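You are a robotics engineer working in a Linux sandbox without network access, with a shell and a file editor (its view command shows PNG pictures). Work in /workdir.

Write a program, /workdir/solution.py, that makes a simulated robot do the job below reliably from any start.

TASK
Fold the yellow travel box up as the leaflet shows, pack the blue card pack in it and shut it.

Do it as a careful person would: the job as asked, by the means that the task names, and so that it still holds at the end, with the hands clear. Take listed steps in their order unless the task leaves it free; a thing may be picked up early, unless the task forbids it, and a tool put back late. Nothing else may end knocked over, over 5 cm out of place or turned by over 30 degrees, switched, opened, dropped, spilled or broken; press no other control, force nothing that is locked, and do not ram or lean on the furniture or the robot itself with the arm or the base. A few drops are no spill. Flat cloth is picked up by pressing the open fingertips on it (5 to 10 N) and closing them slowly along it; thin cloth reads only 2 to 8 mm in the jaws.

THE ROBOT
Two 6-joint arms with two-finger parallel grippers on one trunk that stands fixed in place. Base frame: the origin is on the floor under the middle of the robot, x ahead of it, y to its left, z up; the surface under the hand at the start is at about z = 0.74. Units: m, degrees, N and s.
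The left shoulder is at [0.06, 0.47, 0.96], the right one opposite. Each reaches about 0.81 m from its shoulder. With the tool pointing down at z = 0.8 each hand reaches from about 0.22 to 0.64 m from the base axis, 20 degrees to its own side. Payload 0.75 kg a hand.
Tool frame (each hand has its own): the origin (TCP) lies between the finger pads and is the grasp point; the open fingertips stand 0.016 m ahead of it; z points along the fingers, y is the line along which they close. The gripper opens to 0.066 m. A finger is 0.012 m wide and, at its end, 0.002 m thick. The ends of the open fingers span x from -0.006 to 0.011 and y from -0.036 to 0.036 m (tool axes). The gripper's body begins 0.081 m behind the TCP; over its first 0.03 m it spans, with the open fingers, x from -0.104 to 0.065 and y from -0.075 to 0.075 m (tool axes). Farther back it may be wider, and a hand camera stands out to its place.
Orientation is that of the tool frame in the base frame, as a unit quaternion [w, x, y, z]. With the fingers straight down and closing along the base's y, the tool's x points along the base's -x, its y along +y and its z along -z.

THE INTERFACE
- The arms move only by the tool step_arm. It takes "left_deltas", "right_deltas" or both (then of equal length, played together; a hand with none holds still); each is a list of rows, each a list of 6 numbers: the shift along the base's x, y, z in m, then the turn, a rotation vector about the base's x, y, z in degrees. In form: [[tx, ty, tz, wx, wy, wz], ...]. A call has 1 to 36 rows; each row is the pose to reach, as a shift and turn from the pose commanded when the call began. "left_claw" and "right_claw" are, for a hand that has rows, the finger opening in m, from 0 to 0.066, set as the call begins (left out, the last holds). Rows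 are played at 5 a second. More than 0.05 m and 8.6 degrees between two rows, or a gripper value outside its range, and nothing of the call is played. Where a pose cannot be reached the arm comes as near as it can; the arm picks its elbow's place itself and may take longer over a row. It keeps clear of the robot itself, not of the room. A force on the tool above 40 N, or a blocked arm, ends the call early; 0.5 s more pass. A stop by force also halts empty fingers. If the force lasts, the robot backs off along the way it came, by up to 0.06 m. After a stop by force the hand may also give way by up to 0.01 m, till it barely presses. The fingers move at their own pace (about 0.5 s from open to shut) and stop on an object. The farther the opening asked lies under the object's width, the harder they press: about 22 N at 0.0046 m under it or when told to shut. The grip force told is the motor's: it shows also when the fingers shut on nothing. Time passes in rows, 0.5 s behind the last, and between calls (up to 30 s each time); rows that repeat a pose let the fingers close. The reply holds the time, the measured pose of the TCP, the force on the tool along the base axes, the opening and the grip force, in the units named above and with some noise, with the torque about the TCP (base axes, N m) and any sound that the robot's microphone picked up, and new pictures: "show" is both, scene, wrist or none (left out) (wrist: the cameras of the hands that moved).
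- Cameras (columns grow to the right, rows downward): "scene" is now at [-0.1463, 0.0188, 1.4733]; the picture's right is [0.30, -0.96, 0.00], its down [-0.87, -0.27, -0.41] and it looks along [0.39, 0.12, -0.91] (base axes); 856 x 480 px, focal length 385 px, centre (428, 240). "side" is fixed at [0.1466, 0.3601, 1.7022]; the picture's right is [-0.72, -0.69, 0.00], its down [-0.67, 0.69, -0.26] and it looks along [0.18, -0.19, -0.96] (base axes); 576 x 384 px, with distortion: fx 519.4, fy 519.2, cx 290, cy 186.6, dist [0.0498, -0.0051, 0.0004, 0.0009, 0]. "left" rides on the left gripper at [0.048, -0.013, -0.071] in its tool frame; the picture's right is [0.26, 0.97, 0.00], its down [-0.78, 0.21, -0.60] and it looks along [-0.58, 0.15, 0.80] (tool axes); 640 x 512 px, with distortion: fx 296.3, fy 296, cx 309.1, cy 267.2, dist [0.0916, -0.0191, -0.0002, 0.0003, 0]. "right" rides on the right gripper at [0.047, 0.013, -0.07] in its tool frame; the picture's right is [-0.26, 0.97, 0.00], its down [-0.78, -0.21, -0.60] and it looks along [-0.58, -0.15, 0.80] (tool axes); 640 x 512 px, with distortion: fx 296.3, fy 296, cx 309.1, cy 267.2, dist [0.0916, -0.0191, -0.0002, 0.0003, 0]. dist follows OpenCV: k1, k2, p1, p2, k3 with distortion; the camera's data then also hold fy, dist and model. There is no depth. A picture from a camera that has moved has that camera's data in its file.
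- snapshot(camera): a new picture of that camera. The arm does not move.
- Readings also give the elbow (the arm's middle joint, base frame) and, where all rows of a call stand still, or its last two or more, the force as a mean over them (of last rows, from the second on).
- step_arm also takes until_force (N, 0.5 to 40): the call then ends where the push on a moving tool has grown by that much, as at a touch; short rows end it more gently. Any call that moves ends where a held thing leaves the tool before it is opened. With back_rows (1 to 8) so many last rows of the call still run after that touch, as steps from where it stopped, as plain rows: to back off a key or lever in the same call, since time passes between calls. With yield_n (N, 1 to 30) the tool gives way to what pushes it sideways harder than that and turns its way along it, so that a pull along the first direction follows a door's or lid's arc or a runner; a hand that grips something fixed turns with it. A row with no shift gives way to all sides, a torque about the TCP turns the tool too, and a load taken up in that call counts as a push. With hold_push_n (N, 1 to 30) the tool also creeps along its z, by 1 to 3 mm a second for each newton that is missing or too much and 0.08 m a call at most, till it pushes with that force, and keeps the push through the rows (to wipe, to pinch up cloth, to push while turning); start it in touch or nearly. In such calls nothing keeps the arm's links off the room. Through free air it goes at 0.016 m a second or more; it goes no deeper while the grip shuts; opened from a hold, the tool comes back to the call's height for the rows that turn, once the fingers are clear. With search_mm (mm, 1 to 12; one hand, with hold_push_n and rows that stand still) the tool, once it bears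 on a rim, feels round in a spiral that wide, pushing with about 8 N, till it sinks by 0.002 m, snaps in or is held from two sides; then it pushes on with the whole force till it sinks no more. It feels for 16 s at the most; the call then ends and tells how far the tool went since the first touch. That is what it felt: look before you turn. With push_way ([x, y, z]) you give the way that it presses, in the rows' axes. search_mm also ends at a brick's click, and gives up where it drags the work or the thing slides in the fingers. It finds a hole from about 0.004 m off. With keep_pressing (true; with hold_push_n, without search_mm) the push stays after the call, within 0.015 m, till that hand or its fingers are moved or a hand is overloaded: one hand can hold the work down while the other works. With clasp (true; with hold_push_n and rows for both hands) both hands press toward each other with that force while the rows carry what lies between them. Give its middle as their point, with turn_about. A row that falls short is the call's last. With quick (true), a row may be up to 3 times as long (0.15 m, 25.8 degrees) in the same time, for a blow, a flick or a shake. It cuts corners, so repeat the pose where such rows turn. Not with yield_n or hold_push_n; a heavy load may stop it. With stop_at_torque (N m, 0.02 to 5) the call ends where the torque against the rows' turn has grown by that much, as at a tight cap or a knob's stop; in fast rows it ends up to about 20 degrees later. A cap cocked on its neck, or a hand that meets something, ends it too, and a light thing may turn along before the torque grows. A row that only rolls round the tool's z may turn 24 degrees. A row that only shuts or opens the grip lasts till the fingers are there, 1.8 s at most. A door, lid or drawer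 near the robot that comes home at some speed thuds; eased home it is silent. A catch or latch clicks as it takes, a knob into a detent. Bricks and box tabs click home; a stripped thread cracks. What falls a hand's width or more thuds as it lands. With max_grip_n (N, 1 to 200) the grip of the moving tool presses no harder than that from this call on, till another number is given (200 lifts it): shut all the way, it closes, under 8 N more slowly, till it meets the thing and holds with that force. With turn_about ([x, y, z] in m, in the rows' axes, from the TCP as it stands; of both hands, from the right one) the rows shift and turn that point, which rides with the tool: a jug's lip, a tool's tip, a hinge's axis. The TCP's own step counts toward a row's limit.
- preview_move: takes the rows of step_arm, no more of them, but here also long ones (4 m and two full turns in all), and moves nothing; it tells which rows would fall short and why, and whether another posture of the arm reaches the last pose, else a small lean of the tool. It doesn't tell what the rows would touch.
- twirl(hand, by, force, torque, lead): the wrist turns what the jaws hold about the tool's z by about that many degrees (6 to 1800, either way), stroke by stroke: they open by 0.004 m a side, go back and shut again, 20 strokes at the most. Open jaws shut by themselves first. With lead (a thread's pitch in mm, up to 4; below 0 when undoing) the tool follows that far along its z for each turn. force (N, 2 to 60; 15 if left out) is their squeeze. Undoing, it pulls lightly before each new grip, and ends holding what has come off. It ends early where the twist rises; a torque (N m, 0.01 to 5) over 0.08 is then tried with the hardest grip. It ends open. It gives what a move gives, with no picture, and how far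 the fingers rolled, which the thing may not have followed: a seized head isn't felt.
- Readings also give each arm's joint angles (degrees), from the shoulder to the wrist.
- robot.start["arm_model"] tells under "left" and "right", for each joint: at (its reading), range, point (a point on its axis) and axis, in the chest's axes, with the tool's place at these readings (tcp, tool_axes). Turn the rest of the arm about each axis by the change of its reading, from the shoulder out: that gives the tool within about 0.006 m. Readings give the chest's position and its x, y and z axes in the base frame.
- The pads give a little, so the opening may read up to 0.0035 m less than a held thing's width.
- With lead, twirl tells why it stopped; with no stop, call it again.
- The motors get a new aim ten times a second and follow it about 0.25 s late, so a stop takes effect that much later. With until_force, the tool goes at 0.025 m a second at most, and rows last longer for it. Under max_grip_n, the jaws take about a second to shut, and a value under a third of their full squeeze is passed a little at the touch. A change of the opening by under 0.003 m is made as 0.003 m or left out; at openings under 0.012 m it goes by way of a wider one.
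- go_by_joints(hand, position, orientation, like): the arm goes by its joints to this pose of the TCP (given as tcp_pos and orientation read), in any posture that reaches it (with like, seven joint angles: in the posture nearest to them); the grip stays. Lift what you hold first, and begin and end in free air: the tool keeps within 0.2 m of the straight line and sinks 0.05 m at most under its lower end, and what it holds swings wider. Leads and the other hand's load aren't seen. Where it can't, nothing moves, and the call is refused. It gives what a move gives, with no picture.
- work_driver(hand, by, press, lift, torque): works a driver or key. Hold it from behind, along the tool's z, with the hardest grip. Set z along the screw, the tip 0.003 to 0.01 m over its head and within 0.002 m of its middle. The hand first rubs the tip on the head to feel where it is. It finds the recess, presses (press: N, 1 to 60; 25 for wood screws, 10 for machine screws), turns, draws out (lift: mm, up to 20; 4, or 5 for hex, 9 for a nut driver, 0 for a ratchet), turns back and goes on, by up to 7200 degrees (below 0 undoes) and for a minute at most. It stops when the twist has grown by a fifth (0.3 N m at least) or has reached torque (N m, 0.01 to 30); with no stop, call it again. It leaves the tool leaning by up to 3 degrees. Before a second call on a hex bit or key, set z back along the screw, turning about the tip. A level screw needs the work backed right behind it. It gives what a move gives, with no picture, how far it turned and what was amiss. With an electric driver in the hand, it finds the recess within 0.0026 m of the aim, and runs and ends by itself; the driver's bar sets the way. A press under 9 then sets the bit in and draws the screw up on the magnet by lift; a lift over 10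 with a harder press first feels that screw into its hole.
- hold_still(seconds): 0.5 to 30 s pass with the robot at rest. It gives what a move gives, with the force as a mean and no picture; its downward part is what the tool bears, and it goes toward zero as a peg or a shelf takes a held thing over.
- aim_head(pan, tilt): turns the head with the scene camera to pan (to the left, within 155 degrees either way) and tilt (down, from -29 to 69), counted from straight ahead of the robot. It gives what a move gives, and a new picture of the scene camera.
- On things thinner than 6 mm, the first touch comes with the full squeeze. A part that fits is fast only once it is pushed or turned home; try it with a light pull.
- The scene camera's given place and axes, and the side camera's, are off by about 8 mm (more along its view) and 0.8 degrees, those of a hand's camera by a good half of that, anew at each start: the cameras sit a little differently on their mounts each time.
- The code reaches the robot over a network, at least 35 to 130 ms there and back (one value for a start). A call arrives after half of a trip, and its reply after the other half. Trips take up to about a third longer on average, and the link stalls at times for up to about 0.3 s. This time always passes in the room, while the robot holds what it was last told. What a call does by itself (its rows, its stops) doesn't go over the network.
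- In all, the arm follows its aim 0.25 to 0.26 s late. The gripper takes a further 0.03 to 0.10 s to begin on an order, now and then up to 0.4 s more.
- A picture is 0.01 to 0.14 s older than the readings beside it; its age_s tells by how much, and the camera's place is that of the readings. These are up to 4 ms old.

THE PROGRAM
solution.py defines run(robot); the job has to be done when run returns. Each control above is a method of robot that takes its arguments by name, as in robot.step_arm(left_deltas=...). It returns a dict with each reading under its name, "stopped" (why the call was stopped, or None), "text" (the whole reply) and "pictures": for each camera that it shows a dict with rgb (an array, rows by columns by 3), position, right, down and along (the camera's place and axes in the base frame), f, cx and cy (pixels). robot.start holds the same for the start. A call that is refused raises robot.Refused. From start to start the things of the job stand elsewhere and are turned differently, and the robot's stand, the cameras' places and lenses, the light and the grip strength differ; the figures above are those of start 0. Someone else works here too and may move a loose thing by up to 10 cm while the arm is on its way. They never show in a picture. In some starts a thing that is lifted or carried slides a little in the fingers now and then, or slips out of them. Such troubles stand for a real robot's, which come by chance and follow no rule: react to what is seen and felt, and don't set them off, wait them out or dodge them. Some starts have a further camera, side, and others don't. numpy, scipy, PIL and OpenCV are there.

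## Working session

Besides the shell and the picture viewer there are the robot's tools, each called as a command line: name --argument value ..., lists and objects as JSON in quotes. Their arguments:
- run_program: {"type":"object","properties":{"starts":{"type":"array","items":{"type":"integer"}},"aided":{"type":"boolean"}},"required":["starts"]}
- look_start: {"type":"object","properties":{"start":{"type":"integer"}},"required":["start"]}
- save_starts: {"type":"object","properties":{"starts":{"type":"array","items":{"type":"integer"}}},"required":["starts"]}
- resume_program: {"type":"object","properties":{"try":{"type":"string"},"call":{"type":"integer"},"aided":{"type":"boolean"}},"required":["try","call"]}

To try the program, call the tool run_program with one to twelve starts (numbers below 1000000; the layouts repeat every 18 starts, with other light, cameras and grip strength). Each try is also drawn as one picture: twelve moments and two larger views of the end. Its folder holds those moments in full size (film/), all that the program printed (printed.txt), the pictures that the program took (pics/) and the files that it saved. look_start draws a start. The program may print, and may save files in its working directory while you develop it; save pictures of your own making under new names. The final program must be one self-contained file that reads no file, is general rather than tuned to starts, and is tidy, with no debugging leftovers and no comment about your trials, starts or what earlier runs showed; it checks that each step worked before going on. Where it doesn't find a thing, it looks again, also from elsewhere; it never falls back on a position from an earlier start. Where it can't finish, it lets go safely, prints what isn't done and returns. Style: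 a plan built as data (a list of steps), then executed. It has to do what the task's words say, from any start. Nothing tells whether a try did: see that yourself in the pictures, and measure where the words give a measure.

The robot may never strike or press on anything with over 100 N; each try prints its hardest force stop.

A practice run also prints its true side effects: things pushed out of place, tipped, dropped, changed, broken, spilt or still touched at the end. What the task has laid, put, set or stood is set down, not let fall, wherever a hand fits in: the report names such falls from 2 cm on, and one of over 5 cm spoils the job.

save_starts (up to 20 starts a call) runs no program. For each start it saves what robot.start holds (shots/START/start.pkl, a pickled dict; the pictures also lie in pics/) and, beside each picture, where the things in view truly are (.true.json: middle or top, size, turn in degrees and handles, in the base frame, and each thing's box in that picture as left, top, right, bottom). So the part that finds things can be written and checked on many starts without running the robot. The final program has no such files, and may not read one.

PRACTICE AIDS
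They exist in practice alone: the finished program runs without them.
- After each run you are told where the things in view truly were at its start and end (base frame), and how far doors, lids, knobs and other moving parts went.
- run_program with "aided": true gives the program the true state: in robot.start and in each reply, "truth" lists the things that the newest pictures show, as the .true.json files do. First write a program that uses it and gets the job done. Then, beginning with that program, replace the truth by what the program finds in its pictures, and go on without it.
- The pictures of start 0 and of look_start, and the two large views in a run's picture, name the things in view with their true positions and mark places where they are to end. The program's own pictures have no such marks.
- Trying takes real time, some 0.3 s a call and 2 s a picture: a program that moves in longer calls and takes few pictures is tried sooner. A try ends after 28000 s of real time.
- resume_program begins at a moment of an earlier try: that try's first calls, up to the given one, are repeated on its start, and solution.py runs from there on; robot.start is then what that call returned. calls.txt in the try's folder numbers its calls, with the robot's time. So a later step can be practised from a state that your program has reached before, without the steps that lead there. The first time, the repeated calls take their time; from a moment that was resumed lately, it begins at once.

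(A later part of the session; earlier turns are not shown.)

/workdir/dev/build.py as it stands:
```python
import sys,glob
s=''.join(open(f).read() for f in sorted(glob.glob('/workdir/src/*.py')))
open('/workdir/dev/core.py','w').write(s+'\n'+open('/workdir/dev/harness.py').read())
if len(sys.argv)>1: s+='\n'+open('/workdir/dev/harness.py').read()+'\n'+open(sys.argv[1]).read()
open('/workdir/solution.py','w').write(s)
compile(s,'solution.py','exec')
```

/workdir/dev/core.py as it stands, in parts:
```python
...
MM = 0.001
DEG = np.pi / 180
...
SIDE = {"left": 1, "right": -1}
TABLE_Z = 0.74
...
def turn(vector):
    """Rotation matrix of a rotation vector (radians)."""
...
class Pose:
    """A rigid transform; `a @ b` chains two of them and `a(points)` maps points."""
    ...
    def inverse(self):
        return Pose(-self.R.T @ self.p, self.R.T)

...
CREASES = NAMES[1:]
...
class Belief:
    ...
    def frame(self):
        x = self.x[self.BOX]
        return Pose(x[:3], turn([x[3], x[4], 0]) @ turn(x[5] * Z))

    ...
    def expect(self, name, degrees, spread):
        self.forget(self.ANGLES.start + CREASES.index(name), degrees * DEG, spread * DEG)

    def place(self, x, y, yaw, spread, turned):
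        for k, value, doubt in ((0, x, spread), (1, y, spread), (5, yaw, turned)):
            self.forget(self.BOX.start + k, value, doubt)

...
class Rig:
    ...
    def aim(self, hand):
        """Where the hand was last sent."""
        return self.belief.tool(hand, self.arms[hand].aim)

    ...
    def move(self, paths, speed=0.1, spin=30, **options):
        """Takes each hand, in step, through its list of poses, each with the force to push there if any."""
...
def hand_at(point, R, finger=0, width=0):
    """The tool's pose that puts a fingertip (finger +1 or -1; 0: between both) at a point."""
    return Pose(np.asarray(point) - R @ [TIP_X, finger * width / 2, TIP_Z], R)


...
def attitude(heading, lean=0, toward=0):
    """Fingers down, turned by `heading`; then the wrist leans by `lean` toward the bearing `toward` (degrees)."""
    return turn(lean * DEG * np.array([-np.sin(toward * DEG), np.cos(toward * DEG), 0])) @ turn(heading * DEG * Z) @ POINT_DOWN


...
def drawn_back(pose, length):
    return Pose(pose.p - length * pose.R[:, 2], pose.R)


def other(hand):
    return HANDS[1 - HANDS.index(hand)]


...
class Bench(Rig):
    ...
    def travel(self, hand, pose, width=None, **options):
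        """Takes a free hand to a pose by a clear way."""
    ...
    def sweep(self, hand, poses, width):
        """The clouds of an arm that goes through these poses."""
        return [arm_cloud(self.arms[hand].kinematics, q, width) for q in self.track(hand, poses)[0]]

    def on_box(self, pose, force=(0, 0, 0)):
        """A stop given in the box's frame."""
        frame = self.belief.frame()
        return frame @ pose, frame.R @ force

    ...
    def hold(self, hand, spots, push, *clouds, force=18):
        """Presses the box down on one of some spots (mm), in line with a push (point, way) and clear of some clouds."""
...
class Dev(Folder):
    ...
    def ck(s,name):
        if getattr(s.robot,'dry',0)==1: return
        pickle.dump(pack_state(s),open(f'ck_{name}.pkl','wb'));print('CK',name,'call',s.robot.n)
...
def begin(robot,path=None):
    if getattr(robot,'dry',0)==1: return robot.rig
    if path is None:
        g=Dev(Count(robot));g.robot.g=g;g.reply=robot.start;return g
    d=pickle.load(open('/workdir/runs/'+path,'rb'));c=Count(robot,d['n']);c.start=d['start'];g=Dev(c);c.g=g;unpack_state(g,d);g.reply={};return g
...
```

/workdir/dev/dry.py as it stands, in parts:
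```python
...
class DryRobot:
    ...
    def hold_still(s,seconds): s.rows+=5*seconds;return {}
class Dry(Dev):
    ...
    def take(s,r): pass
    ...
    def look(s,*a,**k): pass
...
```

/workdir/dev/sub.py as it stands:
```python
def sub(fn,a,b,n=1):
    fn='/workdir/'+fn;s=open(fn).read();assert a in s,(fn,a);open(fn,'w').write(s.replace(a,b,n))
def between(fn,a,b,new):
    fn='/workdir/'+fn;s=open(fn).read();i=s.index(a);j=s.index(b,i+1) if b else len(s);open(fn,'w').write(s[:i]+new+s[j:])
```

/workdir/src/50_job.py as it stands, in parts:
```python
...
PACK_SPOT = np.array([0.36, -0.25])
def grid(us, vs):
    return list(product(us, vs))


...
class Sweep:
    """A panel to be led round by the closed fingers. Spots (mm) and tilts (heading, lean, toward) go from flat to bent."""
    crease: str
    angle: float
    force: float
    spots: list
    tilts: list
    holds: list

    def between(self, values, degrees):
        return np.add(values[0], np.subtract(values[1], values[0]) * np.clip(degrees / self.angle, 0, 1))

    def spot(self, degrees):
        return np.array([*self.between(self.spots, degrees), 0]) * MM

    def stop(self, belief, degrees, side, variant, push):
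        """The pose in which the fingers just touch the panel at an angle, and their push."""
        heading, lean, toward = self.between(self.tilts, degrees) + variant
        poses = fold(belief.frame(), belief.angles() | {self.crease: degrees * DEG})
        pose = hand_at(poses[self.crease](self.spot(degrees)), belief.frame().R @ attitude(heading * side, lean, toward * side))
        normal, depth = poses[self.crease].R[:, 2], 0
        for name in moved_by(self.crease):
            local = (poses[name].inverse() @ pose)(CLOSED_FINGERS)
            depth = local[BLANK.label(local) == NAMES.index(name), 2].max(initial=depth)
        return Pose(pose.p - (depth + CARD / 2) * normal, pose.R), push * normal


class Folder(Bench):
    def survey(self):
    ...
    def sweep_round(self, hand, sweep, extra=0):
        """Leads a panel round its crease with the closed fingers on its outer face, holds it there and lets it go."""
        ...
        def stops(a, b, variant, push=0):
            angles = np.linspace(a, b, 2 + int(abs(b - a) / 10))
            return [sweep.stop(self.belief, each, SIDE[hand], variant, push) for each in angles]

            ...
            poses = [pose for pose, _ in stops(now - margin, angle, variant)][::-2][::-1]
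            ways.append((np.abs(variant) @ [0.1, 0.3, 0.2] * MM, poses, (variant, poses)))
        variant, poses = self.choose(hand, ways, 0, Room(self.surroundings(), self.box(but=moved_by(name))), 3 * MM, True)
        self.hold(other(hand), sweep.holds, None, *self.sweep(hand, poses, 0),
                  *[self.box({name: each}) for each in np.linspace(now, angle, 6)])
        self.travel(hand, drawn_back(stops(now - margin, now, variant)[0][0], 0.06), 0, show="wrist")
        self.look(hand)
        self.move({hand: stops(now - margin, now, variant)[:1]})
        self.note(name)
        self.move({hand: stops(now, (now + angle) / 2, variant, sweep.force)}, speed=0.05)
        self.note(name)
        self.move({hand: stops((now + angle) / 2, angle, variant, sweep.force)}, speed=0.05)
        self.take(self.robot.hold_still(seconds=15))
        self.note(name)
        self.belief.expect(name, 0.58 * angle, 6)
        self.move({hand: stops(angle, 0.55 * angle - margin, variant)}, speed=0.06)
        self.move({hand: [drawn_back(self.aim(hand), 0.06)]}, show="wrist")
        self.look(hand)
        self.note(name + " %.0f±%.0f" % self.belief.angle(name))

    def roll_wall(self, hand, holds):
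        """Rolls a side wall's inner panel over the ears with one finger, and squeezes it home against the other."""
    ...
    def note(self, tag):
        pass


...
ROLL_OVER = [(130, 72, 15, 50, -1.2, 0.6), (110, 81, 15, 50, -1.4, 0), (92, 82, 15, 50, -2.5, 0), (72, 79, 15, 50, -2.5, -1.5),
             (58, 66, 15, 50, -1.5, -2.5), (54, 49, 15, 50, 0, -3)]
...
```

resume_program --try "035_start10" --call 217 --aided true

```text
start 10: the program ran to its end; ended at 561 s after 30 calls; force stops 0; side effects: travel box is still touched; travel box left side is still touched; travel box left inner is still touched; picture: runs/036_start10/film.png
truly, at the start (base frame, m): yellow travel box middle [0.398, 0.168, 0.741], turned -76.0 degrees; blue card pack middle [0.419, -0.208, 0.752], turned -86.0 degrees; yellow travel box inside top [0.402, 0.169, 0.742], turned -76.0 degrees; yellow travel box left outer wall middle [0.37, 0.279, 0.741], turned to -0.0 degrees (shut 90.0, open 0.0); yellow travel box left front ear middle [0.295, 0.258, 0.741], turned to -0.0 degrees (shut 90.0, open 0.0); yellow travel box left wall top middle [0.364, 0.304, 0.741], turned to 0.0 degrees (shut 90.0, open 0.0); yellow travel box left inner wall middle [0.357, 0.329, 0.741], turned to 0.0 degrees (shut 90.0, open 0.0); yellow travel box front wall middle [0.322, 0.149, 0.741], turned to 0.0 degrees (shut 90.0, open 0.0); yellow travel box left back ear middle [0.446, 0.297, 0.741], turned to 0.0 degrees (shut 90.0, open 0.0); yellow travel box back wall middle [0.475, 0.188, 0.741], turned to -0.0 degrees (shut 90.0, open 0.0); yellow travel box right front ear middle [0.351, 0.04, 0.741], turned to -0.0 degrees (shut 90.0, open 0.0); yellow travel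 box left lid wing middle [0.529, 0.305, 0.741], turned to 0.0 degrees (shut 90.0, open 0.0); yellow travel box right inner wall middle [0.439, 0.008, 0.741], turned to 0.0 degrees (shut 90.0, open 0.0); yellow travel box right wall top middle [0.433, 0.033, 0.741], turned to 0.0 degrees (shut 90.0, open 0.0); yellow travel box right outer wall middle [0.427, 0.058, 0.741], turned to 0.0 degrees (shut 90.0, open 0.0); yellow travel box lid middle [0.551, 0.208, 0.741], turned to -0.0 degrees (shut 90.0, open 0.0)
truly, at the end (base frame, m): yellow travel box middle [0.416, 0.03, 0.741], turned -95.0 degrees; blue card pack middle [0.36, -0.25, 0.752], turned -86.0 degrees; yellow travel box inside top [0.42, 0.03, 0.742], turned -95.0 degrees; yellow travel box left front ear middle [0.39, 0.122, 0.766], turned to 89.6 degrees (shut 90.0, open 0.0); yellow travel box left wall top middle [0.424, 0.119, 0.79], turned to 46.1 degrees (shut 90.0, open 0.0); yellow travel box left inner wall middle [0.423, 0.111, 0.769], turned to 117.1 degrees (shut 90.0, open 0.0); yellow travel box left outer wall middle [0.424, 0.121, 0.765], turned to 90.1 degrees (shut 90.0, open 0.0); yellow travel box right front ear middle [0.372, -0.061, 0.766], turned to 75.2 degrees (shut 90.0, open 0.0); yellow travel box right outer wall middle [0.406, -0.084, 0.741], turned to 0.2 degrees (shut 90.0, open 0.0); yellow travel box right back ear middle [0.443, -0.067, 0.766], turned to 74.1 degrees (shut 90.0, open 0.0); yellow travel box left back ear middle [0.459, 0.115, 0.766], turned to 89.6 degrees (shut 90.0, open 0.0); yellow travel box right wall top middle [0.403, -0.109, 0.741], turned to -0.2 degrees (shut 90.0, open 0.0); yellow travel box front wall middle [0.357, 0.036, 0.764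], turned to 82.7 degrees (shut 90.0, open 0.0); yellow travel box back wall middle [0.475, 0.025, 0.764], turned to 82.7 degrees (shut 90.0, open 0.0); yellow travel box right inner wall middle [0.401, -0.135, 0.741], turned to 0.5 degrees (shut 90.0, open 0.0); yellow travel box left lid wing middle [0.483, 0.123, 0.845], turned to 20.4 degrees (shut 90.0, open 0.0)
truly, parts that move: yellow travel box left outer wall turns from 90 (shut) to 0 (open) degrees: -0 at the start, -0 to 92.8 on the way, 90.1 at the end; yellow travel box left front ear turns from 90 (shut) to 0 (open) degrees: -0 at the start, -0 to 102.4 on the way, 89.6 at the end; yellow travel box left wall top turns from 90 (shut) to 0 (open) degrees: 0 at the start, 0 to 56.4 on the way, 46.1 at the end; yellow travel box left inner wall turns from 90 (shut) to 0 (open) degrees: 0 at the start, 0 to 127 on the way, 117.1 at the end; yellow travel box front wall turns from 90 (shut) to 0 (open) degrees: 0 at the start, 0 to 82.7 on the way, 82.7 at the end; yellow travel box left back ear turns from 90 (shut) to 0 (open) degrees: 0 at the start, 0 to 100.8 on the way, 89.6 at the end; yellow travel box back wall turns from 90 (shut) to 0 (open) degrees: -0 at the start, -0 to 82.7 on the way, 82.7 at the end; yellow travel box right front ear turns from 90 (shut) to 0 (open) degrees: -0 at the start, -0 to 75.3 on the way, 75.2 at the end
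[0] shut 33: tip [-23.9  88.1  21.7] f [ 2. -3. -4.] w 5 box [0.414, 0.031, 0.741] -4 t0 back=82 front=82 lbe=90 lfe=90 li=123 lo=90 lt=56 lw=20 rbe=74 rfe=75 ri=0 | bel 413 39 -4 seen 166 0.72
[1] push 16: tip [-23.7  87.9  20.9] f [-2.  2. 22.] w 5 box [0.414, 0.031, 0.741] -4 t0 back=82 front=82 lbe=90 lfe=90 li=124 lo=90 lt=56 lw=20 rbe=74 rfe=75 ri=0 | bel 413 39 -4 seen 166 0.72
[2] push 28: tip [-23.8  87.7  20.4] f [ 1. -2. 35.] w 5 box [0.414, 0.031, 0.741] -4 t0 back=82 front=82 lbe=90 lfe=90 li=123 lo=90 lt=56 lw=20 rbe=74 rfe=75 ri=0 | bel 413 39 -4 seen 166 0.72
[3] open: tip [-20.1  85.6  21.9] f [-1.  0. -0.] w 12 box [0.415, 0.031, 0.741] -5 t0 back=82 front=82 lbe=90 lfe=90 li=118 lo=90 lt=48 lw=20 rbe=74 rfe=75 ri=0 | bel 413 39 -4 seen 166 0.72
[4] shut 33: tip [-21.4  88.3  24.8] f [ 0. -1.  0.] w 5 box [0.415, 0.031, 0.741] -5 t0 back=82 front=82 lbe=90 lfe=90 li=127 lo=90 lt=52 lw=20 rbe=74 rfe=75 ri=0 | bel 413 39 -4 seen 166 0.72
[5] push 16: tip [-21.4  87.9  23.4] f [-3.  2. 27.] w 5 box [0.415, 0.031, 0.741] -5 t0 back=83 front=83 lbe=90 lfe=90 li=126 lo=90 lt=54 lw=20 rbe=74 rfe=75 ri=0 | bel 413 39 -4 seen 166 0.72
[6] push 28: tip [-21.9  87.5  22.8] f [ 0. -1. 38.] w 5 box [0.415, 0.031, 0.741] -5 t0 back=83 front=83 lbe=90 lfe=90 li=124 lo=90 lt=56 lw=20 rbe=74 rfe=75 ri=0 | bel 413 39 -4 seen 166 0.72
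[7] open: tip [-18.5  85.   25. ] f [-2.  3.  0.] w 12 box [0.415, 0.031, 0.741] -5 t0 back=83 front=83 lbe=90 lfe=90 li=118 lo=90 lt=46 lw=20 rbe=74 rfe=75 ri=0 | bel 413 39 -4 seen 166 0.72
[8] shut 33: tip [-19.4  88.1  26.6] f [ 1. -1.  0.] w 5 box [0.416, 0.03, 0.741] -5 t0 back=83 front=83 lbe=90 lfe=90 li=127 lo=91 lt=52 lw=20 rbe=74 rfe=75 ri=0 | bel 413 39 -4 seen 166 0.72
[9] push 16: tip [-19.4  87.6  25.4] f [-1.  2. 30.] w 5 box [0.416, 0.03, 0.741] -5 t0 back=83 front=83 lbe=90 lfe=90 li=126 lo=90 lt=54 lw=20 rbe=74 rfe=75 ri=0 | bel 413 39 -4 seen 166 0.72
[10] push 28: tip [-19.6  87.2  24.9] f [ 1. -1. 37.] w 5 box [0.416, 0.03, 0.741] -5 t0 back=83 front=83 lbe=90 lfe=90 li=124 lo=90 lt=55 lw=20 rbe=74 rfe=75 ri=0 | bel 413 39 -4 seen 166 0.72
[11] open: tip [-18.1  85.1  26.5] f [-2.  2.  1.] w 12 box [0.416, 0.03, 0.741] -5 t0 back=83 front=83 lbe=90 lfe=90 li=117 lo=90 lt=46 lw=20 rbe=74 rfe=75 ri=0 | bel 413 39 -4 seen 166 0.72
```

```bash
cd /workdir && python3 - <<'E'
import sys;sys.path.insert(0,'dev')
from sub import *
f='src/50_job.py'
between(f,"    def roll_wall(self","    def note(self",'''    def roll_wall(self, hand, holds):
        """Rolls a side wall's inner panel over the ears with one finger, and squeezes it home against the other."""
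        side = SIDE[hand]

        def stop(v, w, lean, width, *push):
            R = turn(-10 * DEG * Y) @ attitude(0, lean, 90 * side)
            return self.on_box(hand_at(np.array([-36, v * side, w]) * MM, R, -side, width * MM), (0, push[0] * side, push[1]))

        def outside():
            edge = (self.belief.frame().inverse() @ self.belief.poses()[hand + " inner"])([0, 0.188 * side, 0]) / MM
            return stop(edge[1] * side + 9, edge[2] - 16, 30, 50, 0, 0)[0]

        poses = [outside()] + [stop(*row)[0] for row in ROLL_OVER + FOLD_DOWN]
        self.hold(other(hand), holds, ((0, 90 * side), 90), *self.sweep(hand, poses, 0.05))
        self.travel(hand, drawn_back(outside(), 0.04), 0.05, show="wrist")
        self.look(hand)
        self.move({hand: [outside()]})
        self.move({hand: [stop(*row) for row in ROLL_OVER]}, speed=0.04)
        self.note("level")
        self.ck("level")
        for before, row in zip(ROLL_OVER[-1:] + FOLD_DOWN, FOLD_DOWN):
            self.move({hand: [stop(*row)]}, speed=0.03, spin=15, grip={hand: before[3] * MM}, pause=1)
            self.note("down %s" % (row[:4],))
        self.move({hand: [self.aim(hand)]}, grip={hand: 0}, pause=5)
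        self.note("shut")
        self.move({hand: [self.aim(hand)]}, grip={hand: 0.02}, pause=3)
        self.note("opened")
        self.move({hand: [drawn_back(self.aim(hand), 0.075)]}, show="wrist")
        for name in ("outer", "top", "inner", "front ear", "back ear"):
            self.belief.expect(f"{hand} {name}", 90, 2)
        self.look(hand)
        self.note("done")

''')
between(f,"ROLL_OVER = [",None,"""ROLL_OVER = [(128, 72, 30, 50, -1.2, 0.6), (108, 81, 30, 50, -1.4, 0), (92, 82, 30, 50, -2.5, 0), (73, 79, 30, 50, -2.5, -1.5),
             (61, 68, 30, 50, -1.5, -2.5), (57, 59, 30, 50, 0, -3)]
FOLD_DOWN = [(59, 58, 33, 40, 0, -3), (66, 56, 36, 32, 0, -4), (72, 54, 38, 26, 0, -6), (77, 52, 40, 20, 0, -9), (78, 46, 40, 19, 0, -13),
             (79, 41, 38, 16, 0, -15), (81, 38, 28, 12, 0, -14), (83, 35, 15, 9, 0, -12), (85, 32, 0, 6, 0, -10)]
""")
E
cat > dev/f5.py <<'E'
def run(robot):
    g=begin(robot,'033_start10/ck_left_up.pkl');g.carrying=False;dry=getattr(robot,'dry',0)==1
    if dry:
        g.survey();g.belief.place(.41,.035,-.05,.001,.01);g.pack=Pose([*PACK_SPOT,TABLE_Z])
        for n,a in (('front',82),('back',81),('lid',6),('left wing',21),('left outer',50),('left top',15)): g.belief.expect(n,a,1)
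        for n in CREASES:
            if 'ear' in n: g.belief.expect(n,75,1)
    h='left';s=SIDE[h];holds=grid((-20,-10,0),-s*np.array([0,20,40,60]))
    g.roll_wall(h,holds)
E
python3 dev/build.py dev/f5.py && python3 dev/dry.py dev/f5.py 10
```

```text
== layout 10
  chose right clear 15 cost 3.8 ease 21 tip [-10. -40.   1.] lean 15 to -125 cube 91 
   calls 17 robot time 31 cpu 2
```

resume_program --try "033_start10" --call 199 --aided true

```text
start 10: the program ran to its end; ended at 537 s after 34 calls; force stops 0; side effects: none; picture: runs/037_start10/film.png
truly, at the start (base frame, m): yellow travel box middle [0.398, 0.168, 0.741], turned -76.0 degrees; blue card pack middle [0.419, -0.208, 0.752], turned -86.0 degrees; yellow travel box inside top [0.402, 0.169, 0.742], turned -76.0 degrees; yellow travel box left outer wall middle [0.37, 0.279, 0.741], turned to -0.0 degrees (shut 90.0, open 0.0); yellow travel box left front ear middle [0.295, 0.258, 0.741], turned to -0.0 degrees (shut 90.0, open 0.0); yellow travel box left wall top middle [0.364, 0.304, 0.741], turned to 0.0 degrees (shut 90.0, open 0.0); yellow travel box left inner wall middle [0.357, 0.329, 0.741], turned to 0.0 degrees (shut 90.0, open 0.0); yellow travel box front wall middle [0.322, 0.149, 0.741], turned to 0.0 degrees (shut 90.0, open 0.0); yellow travel box left back ear middle [0.446, 0.297, 0.741], turned to 0.0 degrees (shut 90.0, open 0.0); yellow travel box back wall middle [0.475, 0.188, 0.741], turned to -0.0 degrees (shut 90.0, open 0.0); yellow travel box right front ear middle [0.351, 0.04, 0.741], turned to -0.0 degrees (shut 90.0, open 0.0); yellow travel box left lid wing middle [0.529, 0.305, 0.741], turned to 0.0 degrees (shut 90.0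, open 0.0); yellow travel box right inner wall middle [0.439, 0.008, 0.741], turned to 0.0 degrees (shut 90.0, open 0.0); yellow travel box right wall top middle [0.433, 0.033, 0.741], turned to 0.0 degrees (shut 90.0, open 0.0); yellow travel box right outer wall middle [0.427, 0.058, 0.741], turned to 0.0 degrees (shut 90.0, open 0.0); yellow travel box lid middle [0.551, 0.208, 0.741], turned to -0.0 degrees (shut 90.0, open 0.0)
truly, at the end (base frame, m): yellow travel box middle [0.415, 0.034, 0.741], turned -95.0 degrees; blue card pack middle [0.36, -0.25, 0.752], turned -86.0 degrees; yellow travel box inside top [0.419, 0.034, 0.742], turned -95.0 degrees; yellow travel box right front ear middle [0.372, -0.057, 0.766], turned to 75.1 degrees (shut 90.0, open 0.0); yellow travel box right outer wall middle [0.405, -0.08, 0.741], turned to 0.1 degrees (shut 90.0, open 0.0); yellow travel box right back ear middle [0.443, -0.064, 0.766], turned to 74.0 degrees (shut 90.0, open 0.0); yellow travel box front wall middle [0.356, 0.039, 0.764], turned to 82.3 degrees (shut 90.0, open 0.0); yellow travel box right wall top middle [0.403, -0.106, 0.741], turned to -0.3 degrees (shut 90.0, open 0.0); yellow travel box left inner wall middle [0.424, 0.134, 0.791], turned to 72.8 degrees (shut 90.0, open 0.0); yellow travel box back wall middle [0.474, 0.029, 0.764], turned to 82.3 degrees (shut 90.0, open 0.0); yellow travel box left front ear middle [0.388, 0.129, 0.766], turned to 81.3 degrees (shut 90.0, open 0.0); yellow travel box left wall top middle [0.426, 0.154, 0.78], turned to 33.1 degrees (shut 90.0, open 0.0); yellow travel box right inner wall middle [0.401, -0.131, 0.741], turned to 0.5 degrees (shut 90.0, open 0.0); yellow travel box left lid wing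 middle [0.483, 0.127, 0.845], turned to 20.4 degrees (shut 90.0, open 0.0); yellow travel box left outer wall middle [0.424, 0.14, 0.759], turned to 51.0 degrees (shut 90.0, open 0.0); yellow travel box right lid wing middle [0.472, -0.071, 0.845], turned to 0.4 degrees (shut 90.0, open 0.0)
truly, parts that move: yellow travel box left outer wall turns from 90 (shut) to 0 (open) degrees: -0 at the start, -0 to 92.1 on the way, 51 at the end; yellow travel box left front ear turns from 90 (shut) to 0 (open) degrees: -0 at the start, -0 to 99.2 on the way, 81.3 at the end; yellow travel box left wall top turns from 90 (shut) to 0 (open) degrees: 0 at the start, 0 to 62.7 on the way, 33.1 at the end; yellow travel box left inner wall turns from 90 (shut) to 0 (open) degrees: 0 at the start, 0 to 125.9 on the way, 72.8 at the end; yellow travel box front wall turns from 90 (shut) to 0 (open) degrees: 0 at the start, 0 to 82.3 on the way, 82.3 at the end; yellow travel box left back ear turns from 90 (shut) to 0 (open) degrees: 0 at the start, 0 to 100.9 on the way, 89.2 at the end; yellow travel box back wall turns from 90 (shut) to 0 (open) degrees: -0 at the start, -0 to 82.3 on the way, 82.3 at the end; yellow travel box right front ear turns from 90 (shut) to 0 (open) degrees: -0 at the start, -0 to 75.3 on the way, 75.1 at the end
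=75 ri=0 | bel 412 40 -3 seen 116 0.55
[2] down (66, 56, 36, 32): tip [-39.2  95.8  32.6] f [ 1. -1.  3.] w 40 box [0.414, 0.03, 0.741] -5 t0 back=77 front=79 lbe=90 lfe=89 li=19 lo=86 lt=63 lw=20 rbe=74 rfe=75 ri=0 | bel 412 40 -3 seen 116 0.55
[3] down (72, 54, 38, 26): tip [-40.1  94.4  33.3] f [ 1. -2.  4.] w 33 box [0.414, 0.03, 0.741] -5 t0 back=77 front=79 lbe=88 lfe=88 li=25 lo=85 lt=62 lw=20 rbe=74 rfe=75 ri=0 | bel 412 40 -3 seen 116 0.55
[4] down (77, 52, 40, 20): tip [-41.3  93.8  34. ] f [ 1. -3.  5.] w 26 box [0.414, 0.03, 0.741] -5 t0 back=77 front=79 lbe=88 lfe=88 li=34 lo=85 lt=61 lw=20 rbe=74 rfe=75 ri=0 | bel 412 40 -3 seen 116 0.55
  KEY 216 stopped in row 3 (left hand) the held thing left the tool; the commanded pose is now the measured one
[5] down (78, 46, 40, 19): tip [-41.8  93.2  30. ] f [ 2. -4.  8.] w 19 box [0.413, 0.031, 0.741] -5 t0 back=78 front=79 lbe=89 lfe=89 li=94 lo=88 lt=43 lw=20 rbe=74 rfe=75 ri=0 | bel 412 40 -3 seen 116 0.55
[6] down (79, 41, 38, 16): tip [-42.9  92.2  26.9] f [ 0. -3. 11.] w 20 box [0.413, 0.031, 0.741] -5 t0 back=78 front=79 lbe=89 lfe=89 li=100 lo=89 lt=43 lw=20 rbe=74 rfe=75 ri=0 | bel 412 40 -3 seen 116 0.55
[7] down (81, 38, 28, 12): tip [-46.   93.4  25. ] f [ 0. -2.  6.] w 17 box [0.412, 0.033, 0.741] -5 t0 back=79 front=79 lbe=89 lfe=89 li=106 lo=89 lt=44 lw=20 rbe=74 rfe=75 ri=0 | bel 412 40 -3 seen 116 0.55
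[8] down (83, 35, 15, 9): tip [-47.   95.   26.6] f [-1. -0.  8.] w 13 box [0.412, 0.035, 0.741] -5 t0 back=80 front=80 lbe=89 lfe=89 li=112 lo=89 lt=48 lw=20 rbe=74 rfe=75 ri=0 | bel 412 40 -3 seen 116 0.55
  KEY 225 stopped in row 7 (left hand) the held thing left the tool; the commanded pose is now the measured one
[9] down (85, 32, 0, 6): tip [-48.2  91.6  23. ] f [-2.  1.  2.] w 8 box [0.413, 0.036, 0.741] -4 t0 back=82 front=82 lbe=90 lfe=90 li=122 lo=90 lt=52 lw=20 rbe=74 rfe=75 ri=0 | bel 412 40 -3 seen 116 0.55
[10] shut: tip [-45.7  90.1  25.9] f [ 1.  1. -3.] w 5 box [0.415, 0.034, 0.742] -4 t1 back=82 front=82 lbe=90 lfe=90 li=126 lo=90 lt=54 lw=20 rbe=74 rfe=75 ri=0 ro=1 | bel 412 40 -3 seen 116 0.55
[11] opened: tip [-44.1  88.   29.5] f [ 0.  2. -2.] w 20 box [0.416, 0.036, 0.742] -5 t0 back=82 front=82 lbe=89 lfe=89 li=104 lo=88 lt=43 lw=20 rbe=74 rfe=75 ri=0 | bel 412 40 -3 seen 116 0.55
[12] done: tip [-58.9  89.3 102.6] f [-0.  1. -3.] w 20 box [0.415, 0.034, 0.741] -5 t0 back=82 front=82 lfe=81 li=73 lo=51 lt=33 lw=20 rbe=74 rfe=75 ri=0 | bel 413 39 -4 seen 92 0.48
```

```bash
cd /workdir && for r in 030 031 032; do echo == $r; grep -h "^\[" runs/${r}_start10/printed.txt | sed -E 's/ box \[[^]]*\]//; s/\| bel.*//; s/ w [0-9]+//' | cut -c1-150; done
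```

```text
== 030
[0.4  0.03 0.74]
[0] edge -23.2 0.6 0.5: tip [-102.6   63.2   -0.5] f [-9.  5.  7.] -1 t0 back=40 rw=1 
[1] nudged -22.7 0.5 4.0: tip [-102.5   62.7    3. ] f [-1. -2. -4.] -1 t0 back=40 front=4 rw=1 
[2] dropped -22.1 6.8 4.8: tip [-108.8   62.1    3.8] f [ 4. -3. -2.] -1 t0 back=40 front=1 rw=1 
[3] second -25.0 -0.3 1.0: tip [-101.7   65.     0. ] f [-9.  5.  5.] -1 t0 back=40 front=1 rw=1 
[4] wedged 2.2 -1.4 2.0: tip [-100.6   37.8    1. ] f [-6.  3.  5.] -1 t0 back=40 front=6 rw=1 
[5] front 30: tip [-95.5  39.9  15.5] f [-5.  2. -3.] -1 t0 back=40 front=25 rw=1 
[6] front 60: tip [-73.   37.6  33.8] f [-3. -1. -2.] -1 t0 back=40 front=63 rw=1 
[7] rest 33: tip [-117.1   37.7   44.2] f [ 2. -4. -3.] -1 t0 back=40 front=33 lid=-0 rw=1 
[8] front 30: tip [-84.1  40.3  21.1] f [-1.  1. -3.] -1 t0 back=40 front=44 lid=-0 rw=1 
[9] front 90: tip [-52.1  42.5  35.3] f [-5.  4.  2.] -4 t0 back=40 front=90 lid=-0 rw=1 
[10] front 147: tip [-25.4  41.4  21.1] f [-6.  6.  8.] -4 t0 back=40 front=142 lfe=-6 lid=-0 rfe=-6 rw=1 
[11] rest 87: tip [-94.2  32.1  65.9] f [ 1. -3. -2.] -4 t0 back=40 front=87 lfe=-8 lid=-0 rfe=-8 rw=1 
[12] back: tip [174.5  68.2  49.7] f [-6.  2.  2.] -4 t0 back=44 lw=21 lid=1 rfe=-8 rw=1 
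[13] back: tip [ 49.5  69.1 124.2] f [ 4. -1. -2.] -4 t4 back=95 lw=22 lid=5 rfe=-8 ri=1 ro=2 rt=1 rw=1 
[14] back: tip [-51.2  70.8  63. ] f [ 2. -0.  1.] -4 t0 front=87 lfe=-8 lw=21 lid=12 rbe=-8 rfe=-8 ri=1 rt=-1 rw=1 
[15] back 86±1: tip [ 99.  122.5 144.1] f [ 4. -2. -1.] -4 t0 back=86 lbe=-1 lo=1 lw=21 lid=6 rbe=-1 rfe=-8 ri=1 ro=-1 rw=0 
== 031
[0] left front ear: tip [-77.1 124.4  15.2] f [-1.  3.  2.] -4 t0 back=86 front=86 lfe=-9 lo=1 lid=6 rbe=-1 rfe=-8 ri=1 rw=0 
[1] left front ear: tip [-31.7 117.6  15.8] f [-7.  8.  3.] -9 t1 back=86 front=110 lbe=-1 lfe=14 lo=-4 lt=3 rbe=-1 rfe=-8 ri=1 ro=1 rw=0 
[2] left front ear: tip [-27.3  74.9  17.9] f [-2.  2.  2.] -12 t0 back=85 front=111 lbe=-1 lfe=0 lt=1 rbe=-1 rfe=-8 ri=1 rw=0 
[3] left front ear 78±6: tip [-76.2 128.   75. ] f [ 3. -2. -2.] -12 t0 back=85 front=87 lfe=2 lt=1 lid=6 rbe=-1 rfe=-8 ri=1 rw=0 
== 032
[0] left front ear: tip [-82.9 127.5   3.9] f [-2.  1.  2.] -4 t0 back=86 front=86 lfe=-9 lo=1 lid=6 rbe=-1 rfe=-8 ri=1 rw=0 
[1] left front ear: tip [-27.7 111.   13.4] f [-2.  1.  1.] -4 t0 back=86 front=86 lbe=-1 lfe=63 lo=1 lw=21 lid=6 rbe=-1 rfe=-8 
[2] left front ear: tip [-23.8  66.6  20.3] f [-1.  1.  1.] -4 t0 back=86 front=82 lbe=-1 lfe=130 lo=1 lw=21 lid=6 rbe=-1 rfe=-8 
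[3] left front ear 76±3: tip [-40.  158.1  52.9] f [ 1. -1. -3.] -4 t0 back=86 front=82 lbe=-1 lfe=77 lo=1 lw=21 lid=6 rbe=-1 rfe=-8 
[4] left back ear: tip [ 72.1 128.8   6. ] f [ 1. -0.  2.] -4 t0 back=86 front=82 lbe=-1 lfe=77 lo=1 lw=21 lid=6 rbe=-1 rfe=-8 
[5] left back ear: tip [ 14.3 108.7  12.8] f [ 4. -0. -2.] -4 t0 back=86 front=82 lbe=67 lfe=77 lo=1 lw=21 lid=6 rbe=-1 rfe=-8 
[6] left back ear: tip [14.2 66.8 20.1] f [ 1.  0. -1.] -4 t0 back=81 front=82 lbe=123 lfe=77 lo=1 lw=21 lid=6 rbe=-1 rfe=-8 
[7] left back ear 71±2: tip [ 23.4 160.2  52.7] f [ 3. -1. -2.] -4 t0 back=81 front=82 lbe=73 lfe=77 lo=1 lw=21 lid=6 rbe=-1 rfe=-8 
[8] right front ear: tip [ -82.1 -128.9    3.6] f [-1. -2.  2.] -4 t0 back=81 front=82 lbe=73 lfe=77 lo=1 lw=20 lid=5 rbe=-1 rfe=-8 ri=1 
[9] right front ear: tip [ -28.  -111.4   14.5] f [-2. -2.  2.] -4 t0 back=81 front=82 lbe=73 lfe=77 lo=1 lid=5 rbe=-1 rfe=60 ri=1 rw=0 
[10] right front ear: tip [-23.8 -66.6  21.4] f [-1. -1.  1.] -4 t0 back=81 front=82 lbe=73 lfe=77 lo=1 lid=5 rbe=-1 rfe=127 ri=1 rw=0 
[11] right front ear 71±6: tip [ -40.9 -161.4   53.5] f [ 2.  2. -2.] -4 t0 back=81 front=82 lbe=73 lfe=77 lo=1 lid=5 rbe=-1 rfe=75 ri=1 
[12] right back ear: tip [  70.6 -129.3    5.8] f [-3. -2.  1.] -4 t0 back=81 front=82 lbe=73 lfe=77 lo=1 lid=5 rbe=-1 rfe=75 ri=1 
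[13] right back ear: tip [  13.4 -109.4   12.2] f [ 2.  2. -4.] -4 t0 back=81 front=82 lbe=73 lfe=77 lo=1 lid=5 rbe=70 rfe=75 ri=1 
[14] right back ear: tip [ 16.4 -68.4  20.9] f [-1. -2. -0.] -4 t0 back=81 front=82 lbe=73 lfe=77 lo=1 lid=5 rbe=126 rfe=75 ri=1 
[15] right back ear 70±3: tip [  23.9 -159.7   52.6] f [ 2.  1. -2.] -4 t0 back=81 front=82 lbe=73 lfe=77 lo=1 lid=5 rbe=74 rfe=75 ri=1 
```

```bash
cd /workdir && python3 - <<'E'
import sys;sys.path.insert(0,'dev')
from sub import *
f='src/50_job.py'
sub(f,"    holds: list\n","    holds: list\n    dwell: float = 15\n    rest: float = 0.6\n")
sub(f,"self.take(self.robot.hold_still(seconds=15))","self.take(self.robot.hold_still(seconds=sweep.dwell))")
sub(f,"self.belief.expect(name, 0.58 * angle, 6)","self.belief.expect(name, sweep.rest * angle, 6)")
sub(f,"stops(angle, 0.55 * angle - margin, variant)","stops(angle, (sweep.rest - 0.05) * angle - margin, variant)")
sub(f,"""        self.note(name)
        self.move({hand: stops(now, (now + angle) / 2, variant, sweep.force)}, speed=0.05)
        self.note(name)
        self.move({hand: stops((now + angle) / 2, angle, variant, sweep.force)}, speed=0.05)
""","""        self.move({hand: stops(now, angle, variant, sweep.force)}, speed=0.05)
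""")
between(f,"FOLD_DOWN = [",None,"""FOLD_DOWN = [(54, 49, 22, 42, 0, -3), (55, 39, 12, 38, 0, -3), (60, 29, 6, 32, 0, -2.5), (67, 21, 2, 25, 0, -2), (76, 17, 0, 16, 0, -1), (85, 16, 0, 6, 0, 0)]
""")
sub(f,"np.array([-36, v * side, w])","np.array([-32, v * side, w])")
sub(f,"R = turn(-10 * DEG * Y) @ attitude(0, lean","R = turn(-12 * DEG * Y) @ attitude(0, lean")
E
cat > dev/f5.py <<'E'
def run(robot):
    g=begin(robot,'033_start10/ck_left_up.pkl');g.carrying=False;dry=getattr(robot,'dry',0)==1
    if dry:
        g.survey();g.belief.place(.41,.035,-.05,.001,.01);g.pack=Pose([*PACK_SPOT,TABLE_Z])
        for n,a in (('front',79),('back',75),('lid',6),('left wing',21),('left outer',50),('left top',15)): g.belief.expect(n,a,1)
        for n in CREASES:
            if 'ear' in n: g.belief.expect(n,75,1)
    g.belief.expect('front',79,1);g.belief.expect('back',75,1)
    h='left';s=SIDE[h];holds=grid((-20,-10,0),-s*np.array([0,20,40,60]))
    g.sweep_round(h,Sweep('front',94,3,[(-92,50)]*2,[(-60,20,60)]*2,holds,1,.92))
    g.sweep_round(h,Sweep('back',97,1.2,[(180,70)]*2,[(170,60,95)]*2,holds,1,.9))
    g.ck('nudged')
    g.roll_wall(h,holds)
E
python3 dev/build.py dev/f5.py && python3 dev/dry.py dev/f5.py 10
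```

```text
== layout 10
  chose left clear 16 cost 1.8 ease 33 (0, -6, 0)
  chose right clear 7 cost 6.6 ease 20 tip [  0. -40.   1.] lean 30 to -90 cube 41 
  chose left clear 25 cost 0.0 ease 31 (0, 0, 0)
  chose right clear 9 cost 3.9 ease 15 tip [-10. -20.   1.] lean 15 to -160 cube -1 
  chose right clear 10 cost 3.6 ease 17 tip [  0. -60.   1.] lean 15 to -160 cube 46 
   WARN call 26 hands 12
   WARN call 27 hands 11
   calls 31 robot time 81 cpu 8
```

resume_program --try "033_start10" --call 199 --aided true

```text
start 10: the program ran to its end; ended at 591 s after 50 calls; force stops 0; side effects: travel box is still touched; travel box left inner is still touched; picture: runs/038_start10/film.png
truly, at the start (base frame, m): yellow travel box middle [0.398, 0.168, 0.741], turned -76.0 degrees; blue card pack middle [0.419, -0.208, 0.752], turned -86.0 degrees; yellow travel box inside top [0.402, 0.169, 0.742], turned -76.0 degrees; yellow travel box left outer wall middle [0.37, 0.279, 0.741], turned to -0.0 degrees (shut 90.0, open 0.0); yellow travel box left front ear middle [0.295, 0.258, 0.741], turned to -0.0 degrees (shut 90.0, open 0.0); yellow travel box left wall top middle [0.364, 0.304, 0.741], turned to 0.0 degrees (shut 90.0, open 0.0); yellow travel box left inner wall middle [0.357, 0.329, 0.741], turned to 0.0 degrees (shut 90.0, open 0.0); yellow travel box front wall middle [0.322, 0.149, 0.741], turned to 0.0 degrees (shut 90.0, open 0.0); yellow travel box left back ear middle [0.446, 0.297, 0.741], turned to 0.0 degrees (shut 90.0, open 0.0); yellow travel box back wall middle [0.475, 0.188, 0.741], turned to -0.0 degrees (shut 90.0, open 0.0); yellow travel box right front ear middle [0.351, 0.04, 0.741], turned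 to -0.0 degrees (shut 90.0, open 0.0); yellow travel box left lid wing middle [0.529, 0.305, 0.741], turned to 0.0 degrees (shut 90.0, open 0.0); yellow travel box right inner wall middle [0.439, 0.008, 0.741], turned to 0.0 degrees (shut 90.0, open 0.0); yellow travel box right wall top middle [0.433, 0.033, 0.741], turned to 0.0 degrees (shut 90.0, open 0.0); yellow travel box right outer wall middle [0.427, 0.058, 0.741], turned to 0.0 degrees (shut 90.0, open 0.0); yellow travel box lid middle [0.551, 0.208, 0.741], turned to -0.0 degrees (shut 90.0, open 0.0)
truly, at the end (base frame, m): yellow travel box middle [0.414, 0.03, 0.741], turned -95.0 degrees; blue card pack middle [0.36, -0.25, 0.752], turned -86.0 degrees; yellow travel box inside top [0.418, 0.03, 0.742], turned -95.0 degrees; yellow travel box right front ear middle [0.37, -0.061, 0.766], turned to 75.3 degrees (shut 90.0, open 0.0); yellow travel box right outer wall middle [0.405, -0.084, 0.741], turned to 0.0 degrees (shut 90.0, open 0.0); yellow travel box right back ear middle [0.444, -0.068, 0.768], turned to 74.1 degrees (shut 90.0, open 0.0); yellow travel box left inner wall middle [0.423, 0.13, 0.814], turned to 0.7 degrees (shut 90.0, open 0.0); yellow travel box right wall top middle [0.402, -0.109, 0.741], turned to -0.2 degrees (shut 90.0, open 0.0); yellow travel box left wall top middle [0.423, 0.132, 0.789], turned to 20.3 degrees (shut 90.0, open 0.0); yellow travel box left front ear middle [0.387, 0.123, 0.766], turned to 86.5 degrees (shut 90.0, open 0.0); yellow travel box front wall middle [0.355, 0.035, 0.764], turned to 81.2 degrees (shut 90.0, open 0.0); yellow travel box back wall middle [0.475, 0.025, 0.764], turned to 77.3 degrees (shut 90.0, open 0.0); yellow travel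 box left outer wall middle [0.423, 0.127, 0.764], turned to 75.4 degrees (shut 90.0, open 0.0); yellow travel box right inner wall middle [0.4, -0.135, 0.741], turned to 0.5 degrees (shut 90.0, open 0.0); yellow travel box left back ear middle [0.459, 0.117, 0.768], turned to 85.5 degrees (shut 90.0, open 0.0); yellow travel box left lid wing middle [0.49, 0.123, 0.845], turned to 20.4 degrees (shut 90.0, open 0.0)
truly, parts that move: yellow travel box left outer wall turns from 90 (shut) to 0 (open) degrees: -0 at the start, -0 to 90.2 on the way, 75.4 at the end; yellow travel box left front ear turns from 90 (shut) to 0 (open) degrees: -0 at the start, -0 to 89.6 on the way, 86.5 at the end; yellow travel box left wall top turns from 90 (shut) to 0 (open) degrees: 0 at the start, 0 to 20.4 on the way, 20.3 at the end; yellow travel box left inner wall turns from 90 (shut) to 0 (open) degrees: 0 at the start, -2.2 to 1.4 on the way, 0.7 at the end; yellow travel box front wall turns from 90 (shut) to 0 (open) degrees: 0 at the start, 0 to 91.8 on the way, 81.2 at the end; yellow travel box left back ear turns from 90 (shut) to 0 (open) degrees: 0 at the start, 0 to 90.2 on the way, 85.5 at the end; yellow travel box back wall turns from 90 (shut) to 0 (open) degrees: -0 at the start, -0 to 91.8 on the way, 77.3 at the end; yellow travel box right front ear turns from 90 (shut) to 0 (open) degrees: -0 at the start, -0 to 75.3 on the way, 75.3 at the end
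 [-10. -20.   1.] lean 15 to -160 cube -1 
[2] back: tip [ 50.6  69.2 122.7] f [ 4. -1. -2.] w 0 box [0.414, 0.03, 0.741] -5 t0 back=92 front=87 lbe=89 lfe=84 li=1 lt=17 lw=20 lid=9 rbe=74 rfe=75 | bel 414 38 -4 seen 68 0.44
[3] back 90±0: tip [ 97.9 122.4 144.3] f [ 5. -2. -2.] w 0 box [0.414, 0.03, 0.741] -5 t0 back=85 front=87 lbe=83 lfe=84 li=1 lo=46 lw=20 lid=6 rbe=74 rfe=75 | bel 415 37 -3 seen 135 0.88
CK nudged call 224
  chose right clear 9 cost 3.6 ease 17 tip [  0. -60.   1.] lean 15 to -160 cube 46 
[4] level: tip [-33.8 104.3  29.1] f [-2.  3.  1.] w 50 box [0.414, 0.03, 0.741] -5 t0 back=78 front=81 lbe=83 lfe=85 li=1 lo=68 lt=20 lw=20 rbe=74 rfe=75 ri=0 | bel 414 38 -3 seen 112 0.51
CK level call 231
[5] down (54, 49, 22, 42): tip [-36.2 100.8  26.2] f [-2.  4.  1.] w 50 box [0.414, 0.03, 0.741] -5 t0 back=78 front=81 lbe=85 lfe=86 li=1 lo=73 lt=20 lw=20 rbe=74 rfe=75 ri=0 | bel 414 38 -3 seen 112 0.51
[6] down (55, 39, 12, 38): tip [-37.5  98.6  25.7] f [-2.  4.  1.] w 42 box [0.414, 0.03, 0.741] -5 t0 back=78 front=81 lbe=86 lfe=87 li=1 lo=77 lt=20 lw=20 rbe=74 rfe=75 ri=0 | bel 414 38 -3 seen 112 0.51
[7] down (60, 29, 6, 32): tip [-37.9  99.1  21.5] f [-1.  4.  2.] w 38 box [0.414, 0.03, 0.741] -5 t0 back=78 front=81 lbe=86 lfe=87 li=1 lo=77 lt=20 lw=20 rbe=74 rfe=75 ri=0 | bel 414 38 -3 seen 112 0.51
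[8] down (67, 21, 2, 25): tip [-37.7  83.   17.7] f [-1.  3.  1.] w 32 box [0.414, 0.03, 0.741] -5 t0 back=78 front=81 lbe=86 lfe=87 li=1 lo=77 lt=20 rbe=74 rfe=75 ri=0 | bel 414 38 -3 seen 112 0.51
[9] down (76, 17, 0, 16): tip [-37.1  87.4  14.1] f [-1.  3.  2.] w 26 box [0.414, 0.03, 0.741] -5 t0 back=77 front=81 lbe=86 lfe=87 li=1 lo=77 lt=20 rbe=74 rfe=75 ri=0 | bel 414 38 -3 seen 112 0.51
[10] down (85, 16, 0, 6): tip [-36.7  89.   14.1] f [ 2. -3. -2.] w 16 box [0.414, 0.03, 0.741] -5 t0 back=77 front=81 lbe=87 lfe=88 li=1 lo=81 lt=20 rbe=74 rfe=75 ri=0 | bel 414 38 -3 seen 112 0.51
[11] shut: tip [-36.8  90.3  13.8] f [ 1. -3.  0.] w 3 box [0.414, 0.03, 0.741] -5 t0 back=77 front=81 lbe=90 lfe=90 li=-2 lo=90 lt=12 rbe=74 rfe=75 ri=0 | bel 414 38 -3 seen 112 0.51
[12] opened: tip [-37.2  90.1  13.8] f [ 1. -2. -2.] w 20 box [0.414, 0.03, 0.741] -5 t0 back=77 front=81 lbe=86 lfe=87 li=-1 lo=77 lt=15 rbe=74 rfe=75 ri=0 | bel 414 38 -3 seen 112 0.51
[13] done: tip [-52.7  89.2  87.2] f [ 0. -0. -1.] w 20 box [0.414, 0.03, 0.741] -5 t0 back=77 front=81 lbe=86 lfe=86 li=1 lo=75 lt=20 lw=20 rbe=74 rfe=75 ri=0 | bel 413 38 -3 seen 69 0.38
```

```bash
cd /workdir && cat > dev/p.sh <<'E'
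#!/bin/bash
# compact print of a run: p.sh NNN [head lines]
cat /workdir/runs/$1_*/printed.txt | sed -E 's/box \[([^,]*), ([^,]*), [^]]*\]/box \1 \2/; s/; the commanded.*//' | cut -c1-${3:-190} | head -${2:-1000}
E
chmod +x dev/p.sh; dev/p.sh 038 14
```

```text
  chose left clear 12 cost 3.8 ease 32 (-20, -6, 0)
  chose right clear 12 cost 5.0 ease 19 tip [-10. -40.   1.] lean 15 to -90 cube 90 
[0] front: tip [-63.5  56.8  34.9] f [-9.  6.  3.] w 0 box 0.414 0.03 -5 t0 back=75 front=92 lbe=75 lfe=89 li=1 lo=48 lt=18 rbe=74 rfe=75 ri=0 | bel 413 37 -3 seen 90 0.75
[1] front 87±1: tip [-108.7   67.2   69.5] f [-1.  1. -1.] w 0 box 0.414 0.03 -5 t0 back=75 front=87 lfe=84 li=1 lo=48 lt=18 lid=5 rbe=74 rfe=75 ri=0 | bel 414 38 -3 seen 62 0.55
  chose left clear 25 cost 0.0 ease 28 (0, 0, 0)
  chose right clear 11 cost 3.9 ease 14 tip [-10. -20.   1.] lean 15 to -160 cube -1 
[2] back: tip [ 50.6  69.2 122.7] f [ 4. -1. -2.] w 0 box 0.414 0.03 -5 t0 back=92 front=87 lbe=89 lfe=84 li=1 lt=17 lw=20 lid=9 rbe=74 rfe=75 | bel 414 38 -4 seen 68 0.44
[3] back 90±0: tip [ 97.9 122.4 144.3] f [ 5. -2. -2.] w 0 box 0.414 0.03 -5 t0 back=85 front=87 lbe=83 lfe=84 li=1 lo=46 lw=20 lid=6 rbe=74 rfe=75 | bel 415 37 -3 seen 135 0.88
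CK nudged call 224
  chose right clear 9 cost 3.6 ease 17 tip [  0. -60.   1.] lean 15 to -160 cube 46 
[4] level: tip [-33.8 104.3  29.1] f [-2.  3.  1.] w 50 box 0.414 0.03 -5 t0 back=78 front=81 lbe=83 lfe=85 li=1 lo=68 lt=20 lw=20 rbe=74 rfe=75 ri=0 | bel 414 38 -3 seen 112 0.51
CK level call 231
[5] down (54, 49, 22, 42): tip [-36.2 100.8  26.2] f [-2.  4.  1.] w 50 box 0.414 0.03 -5 t0 back=78 front=81 lbe=85 lfe=86 li=1 lo=73 lt=20 lw=20 rbe=74 rfe=75 ri=0 | bel 414 38 -3 seen 112
[6] down (55, 39, 12, 38): tip [-37.5  98.6  25.7] f [-2.  4.  1.] w 42 box 0.414 0.03 -5 t0 back=78 front=81 lbe=86 lfe=87 li=1 lo=77 lt=20 lw=20 rbe=74 rfe=75 ri=0 | bel 414 38 -3 seen 112
```

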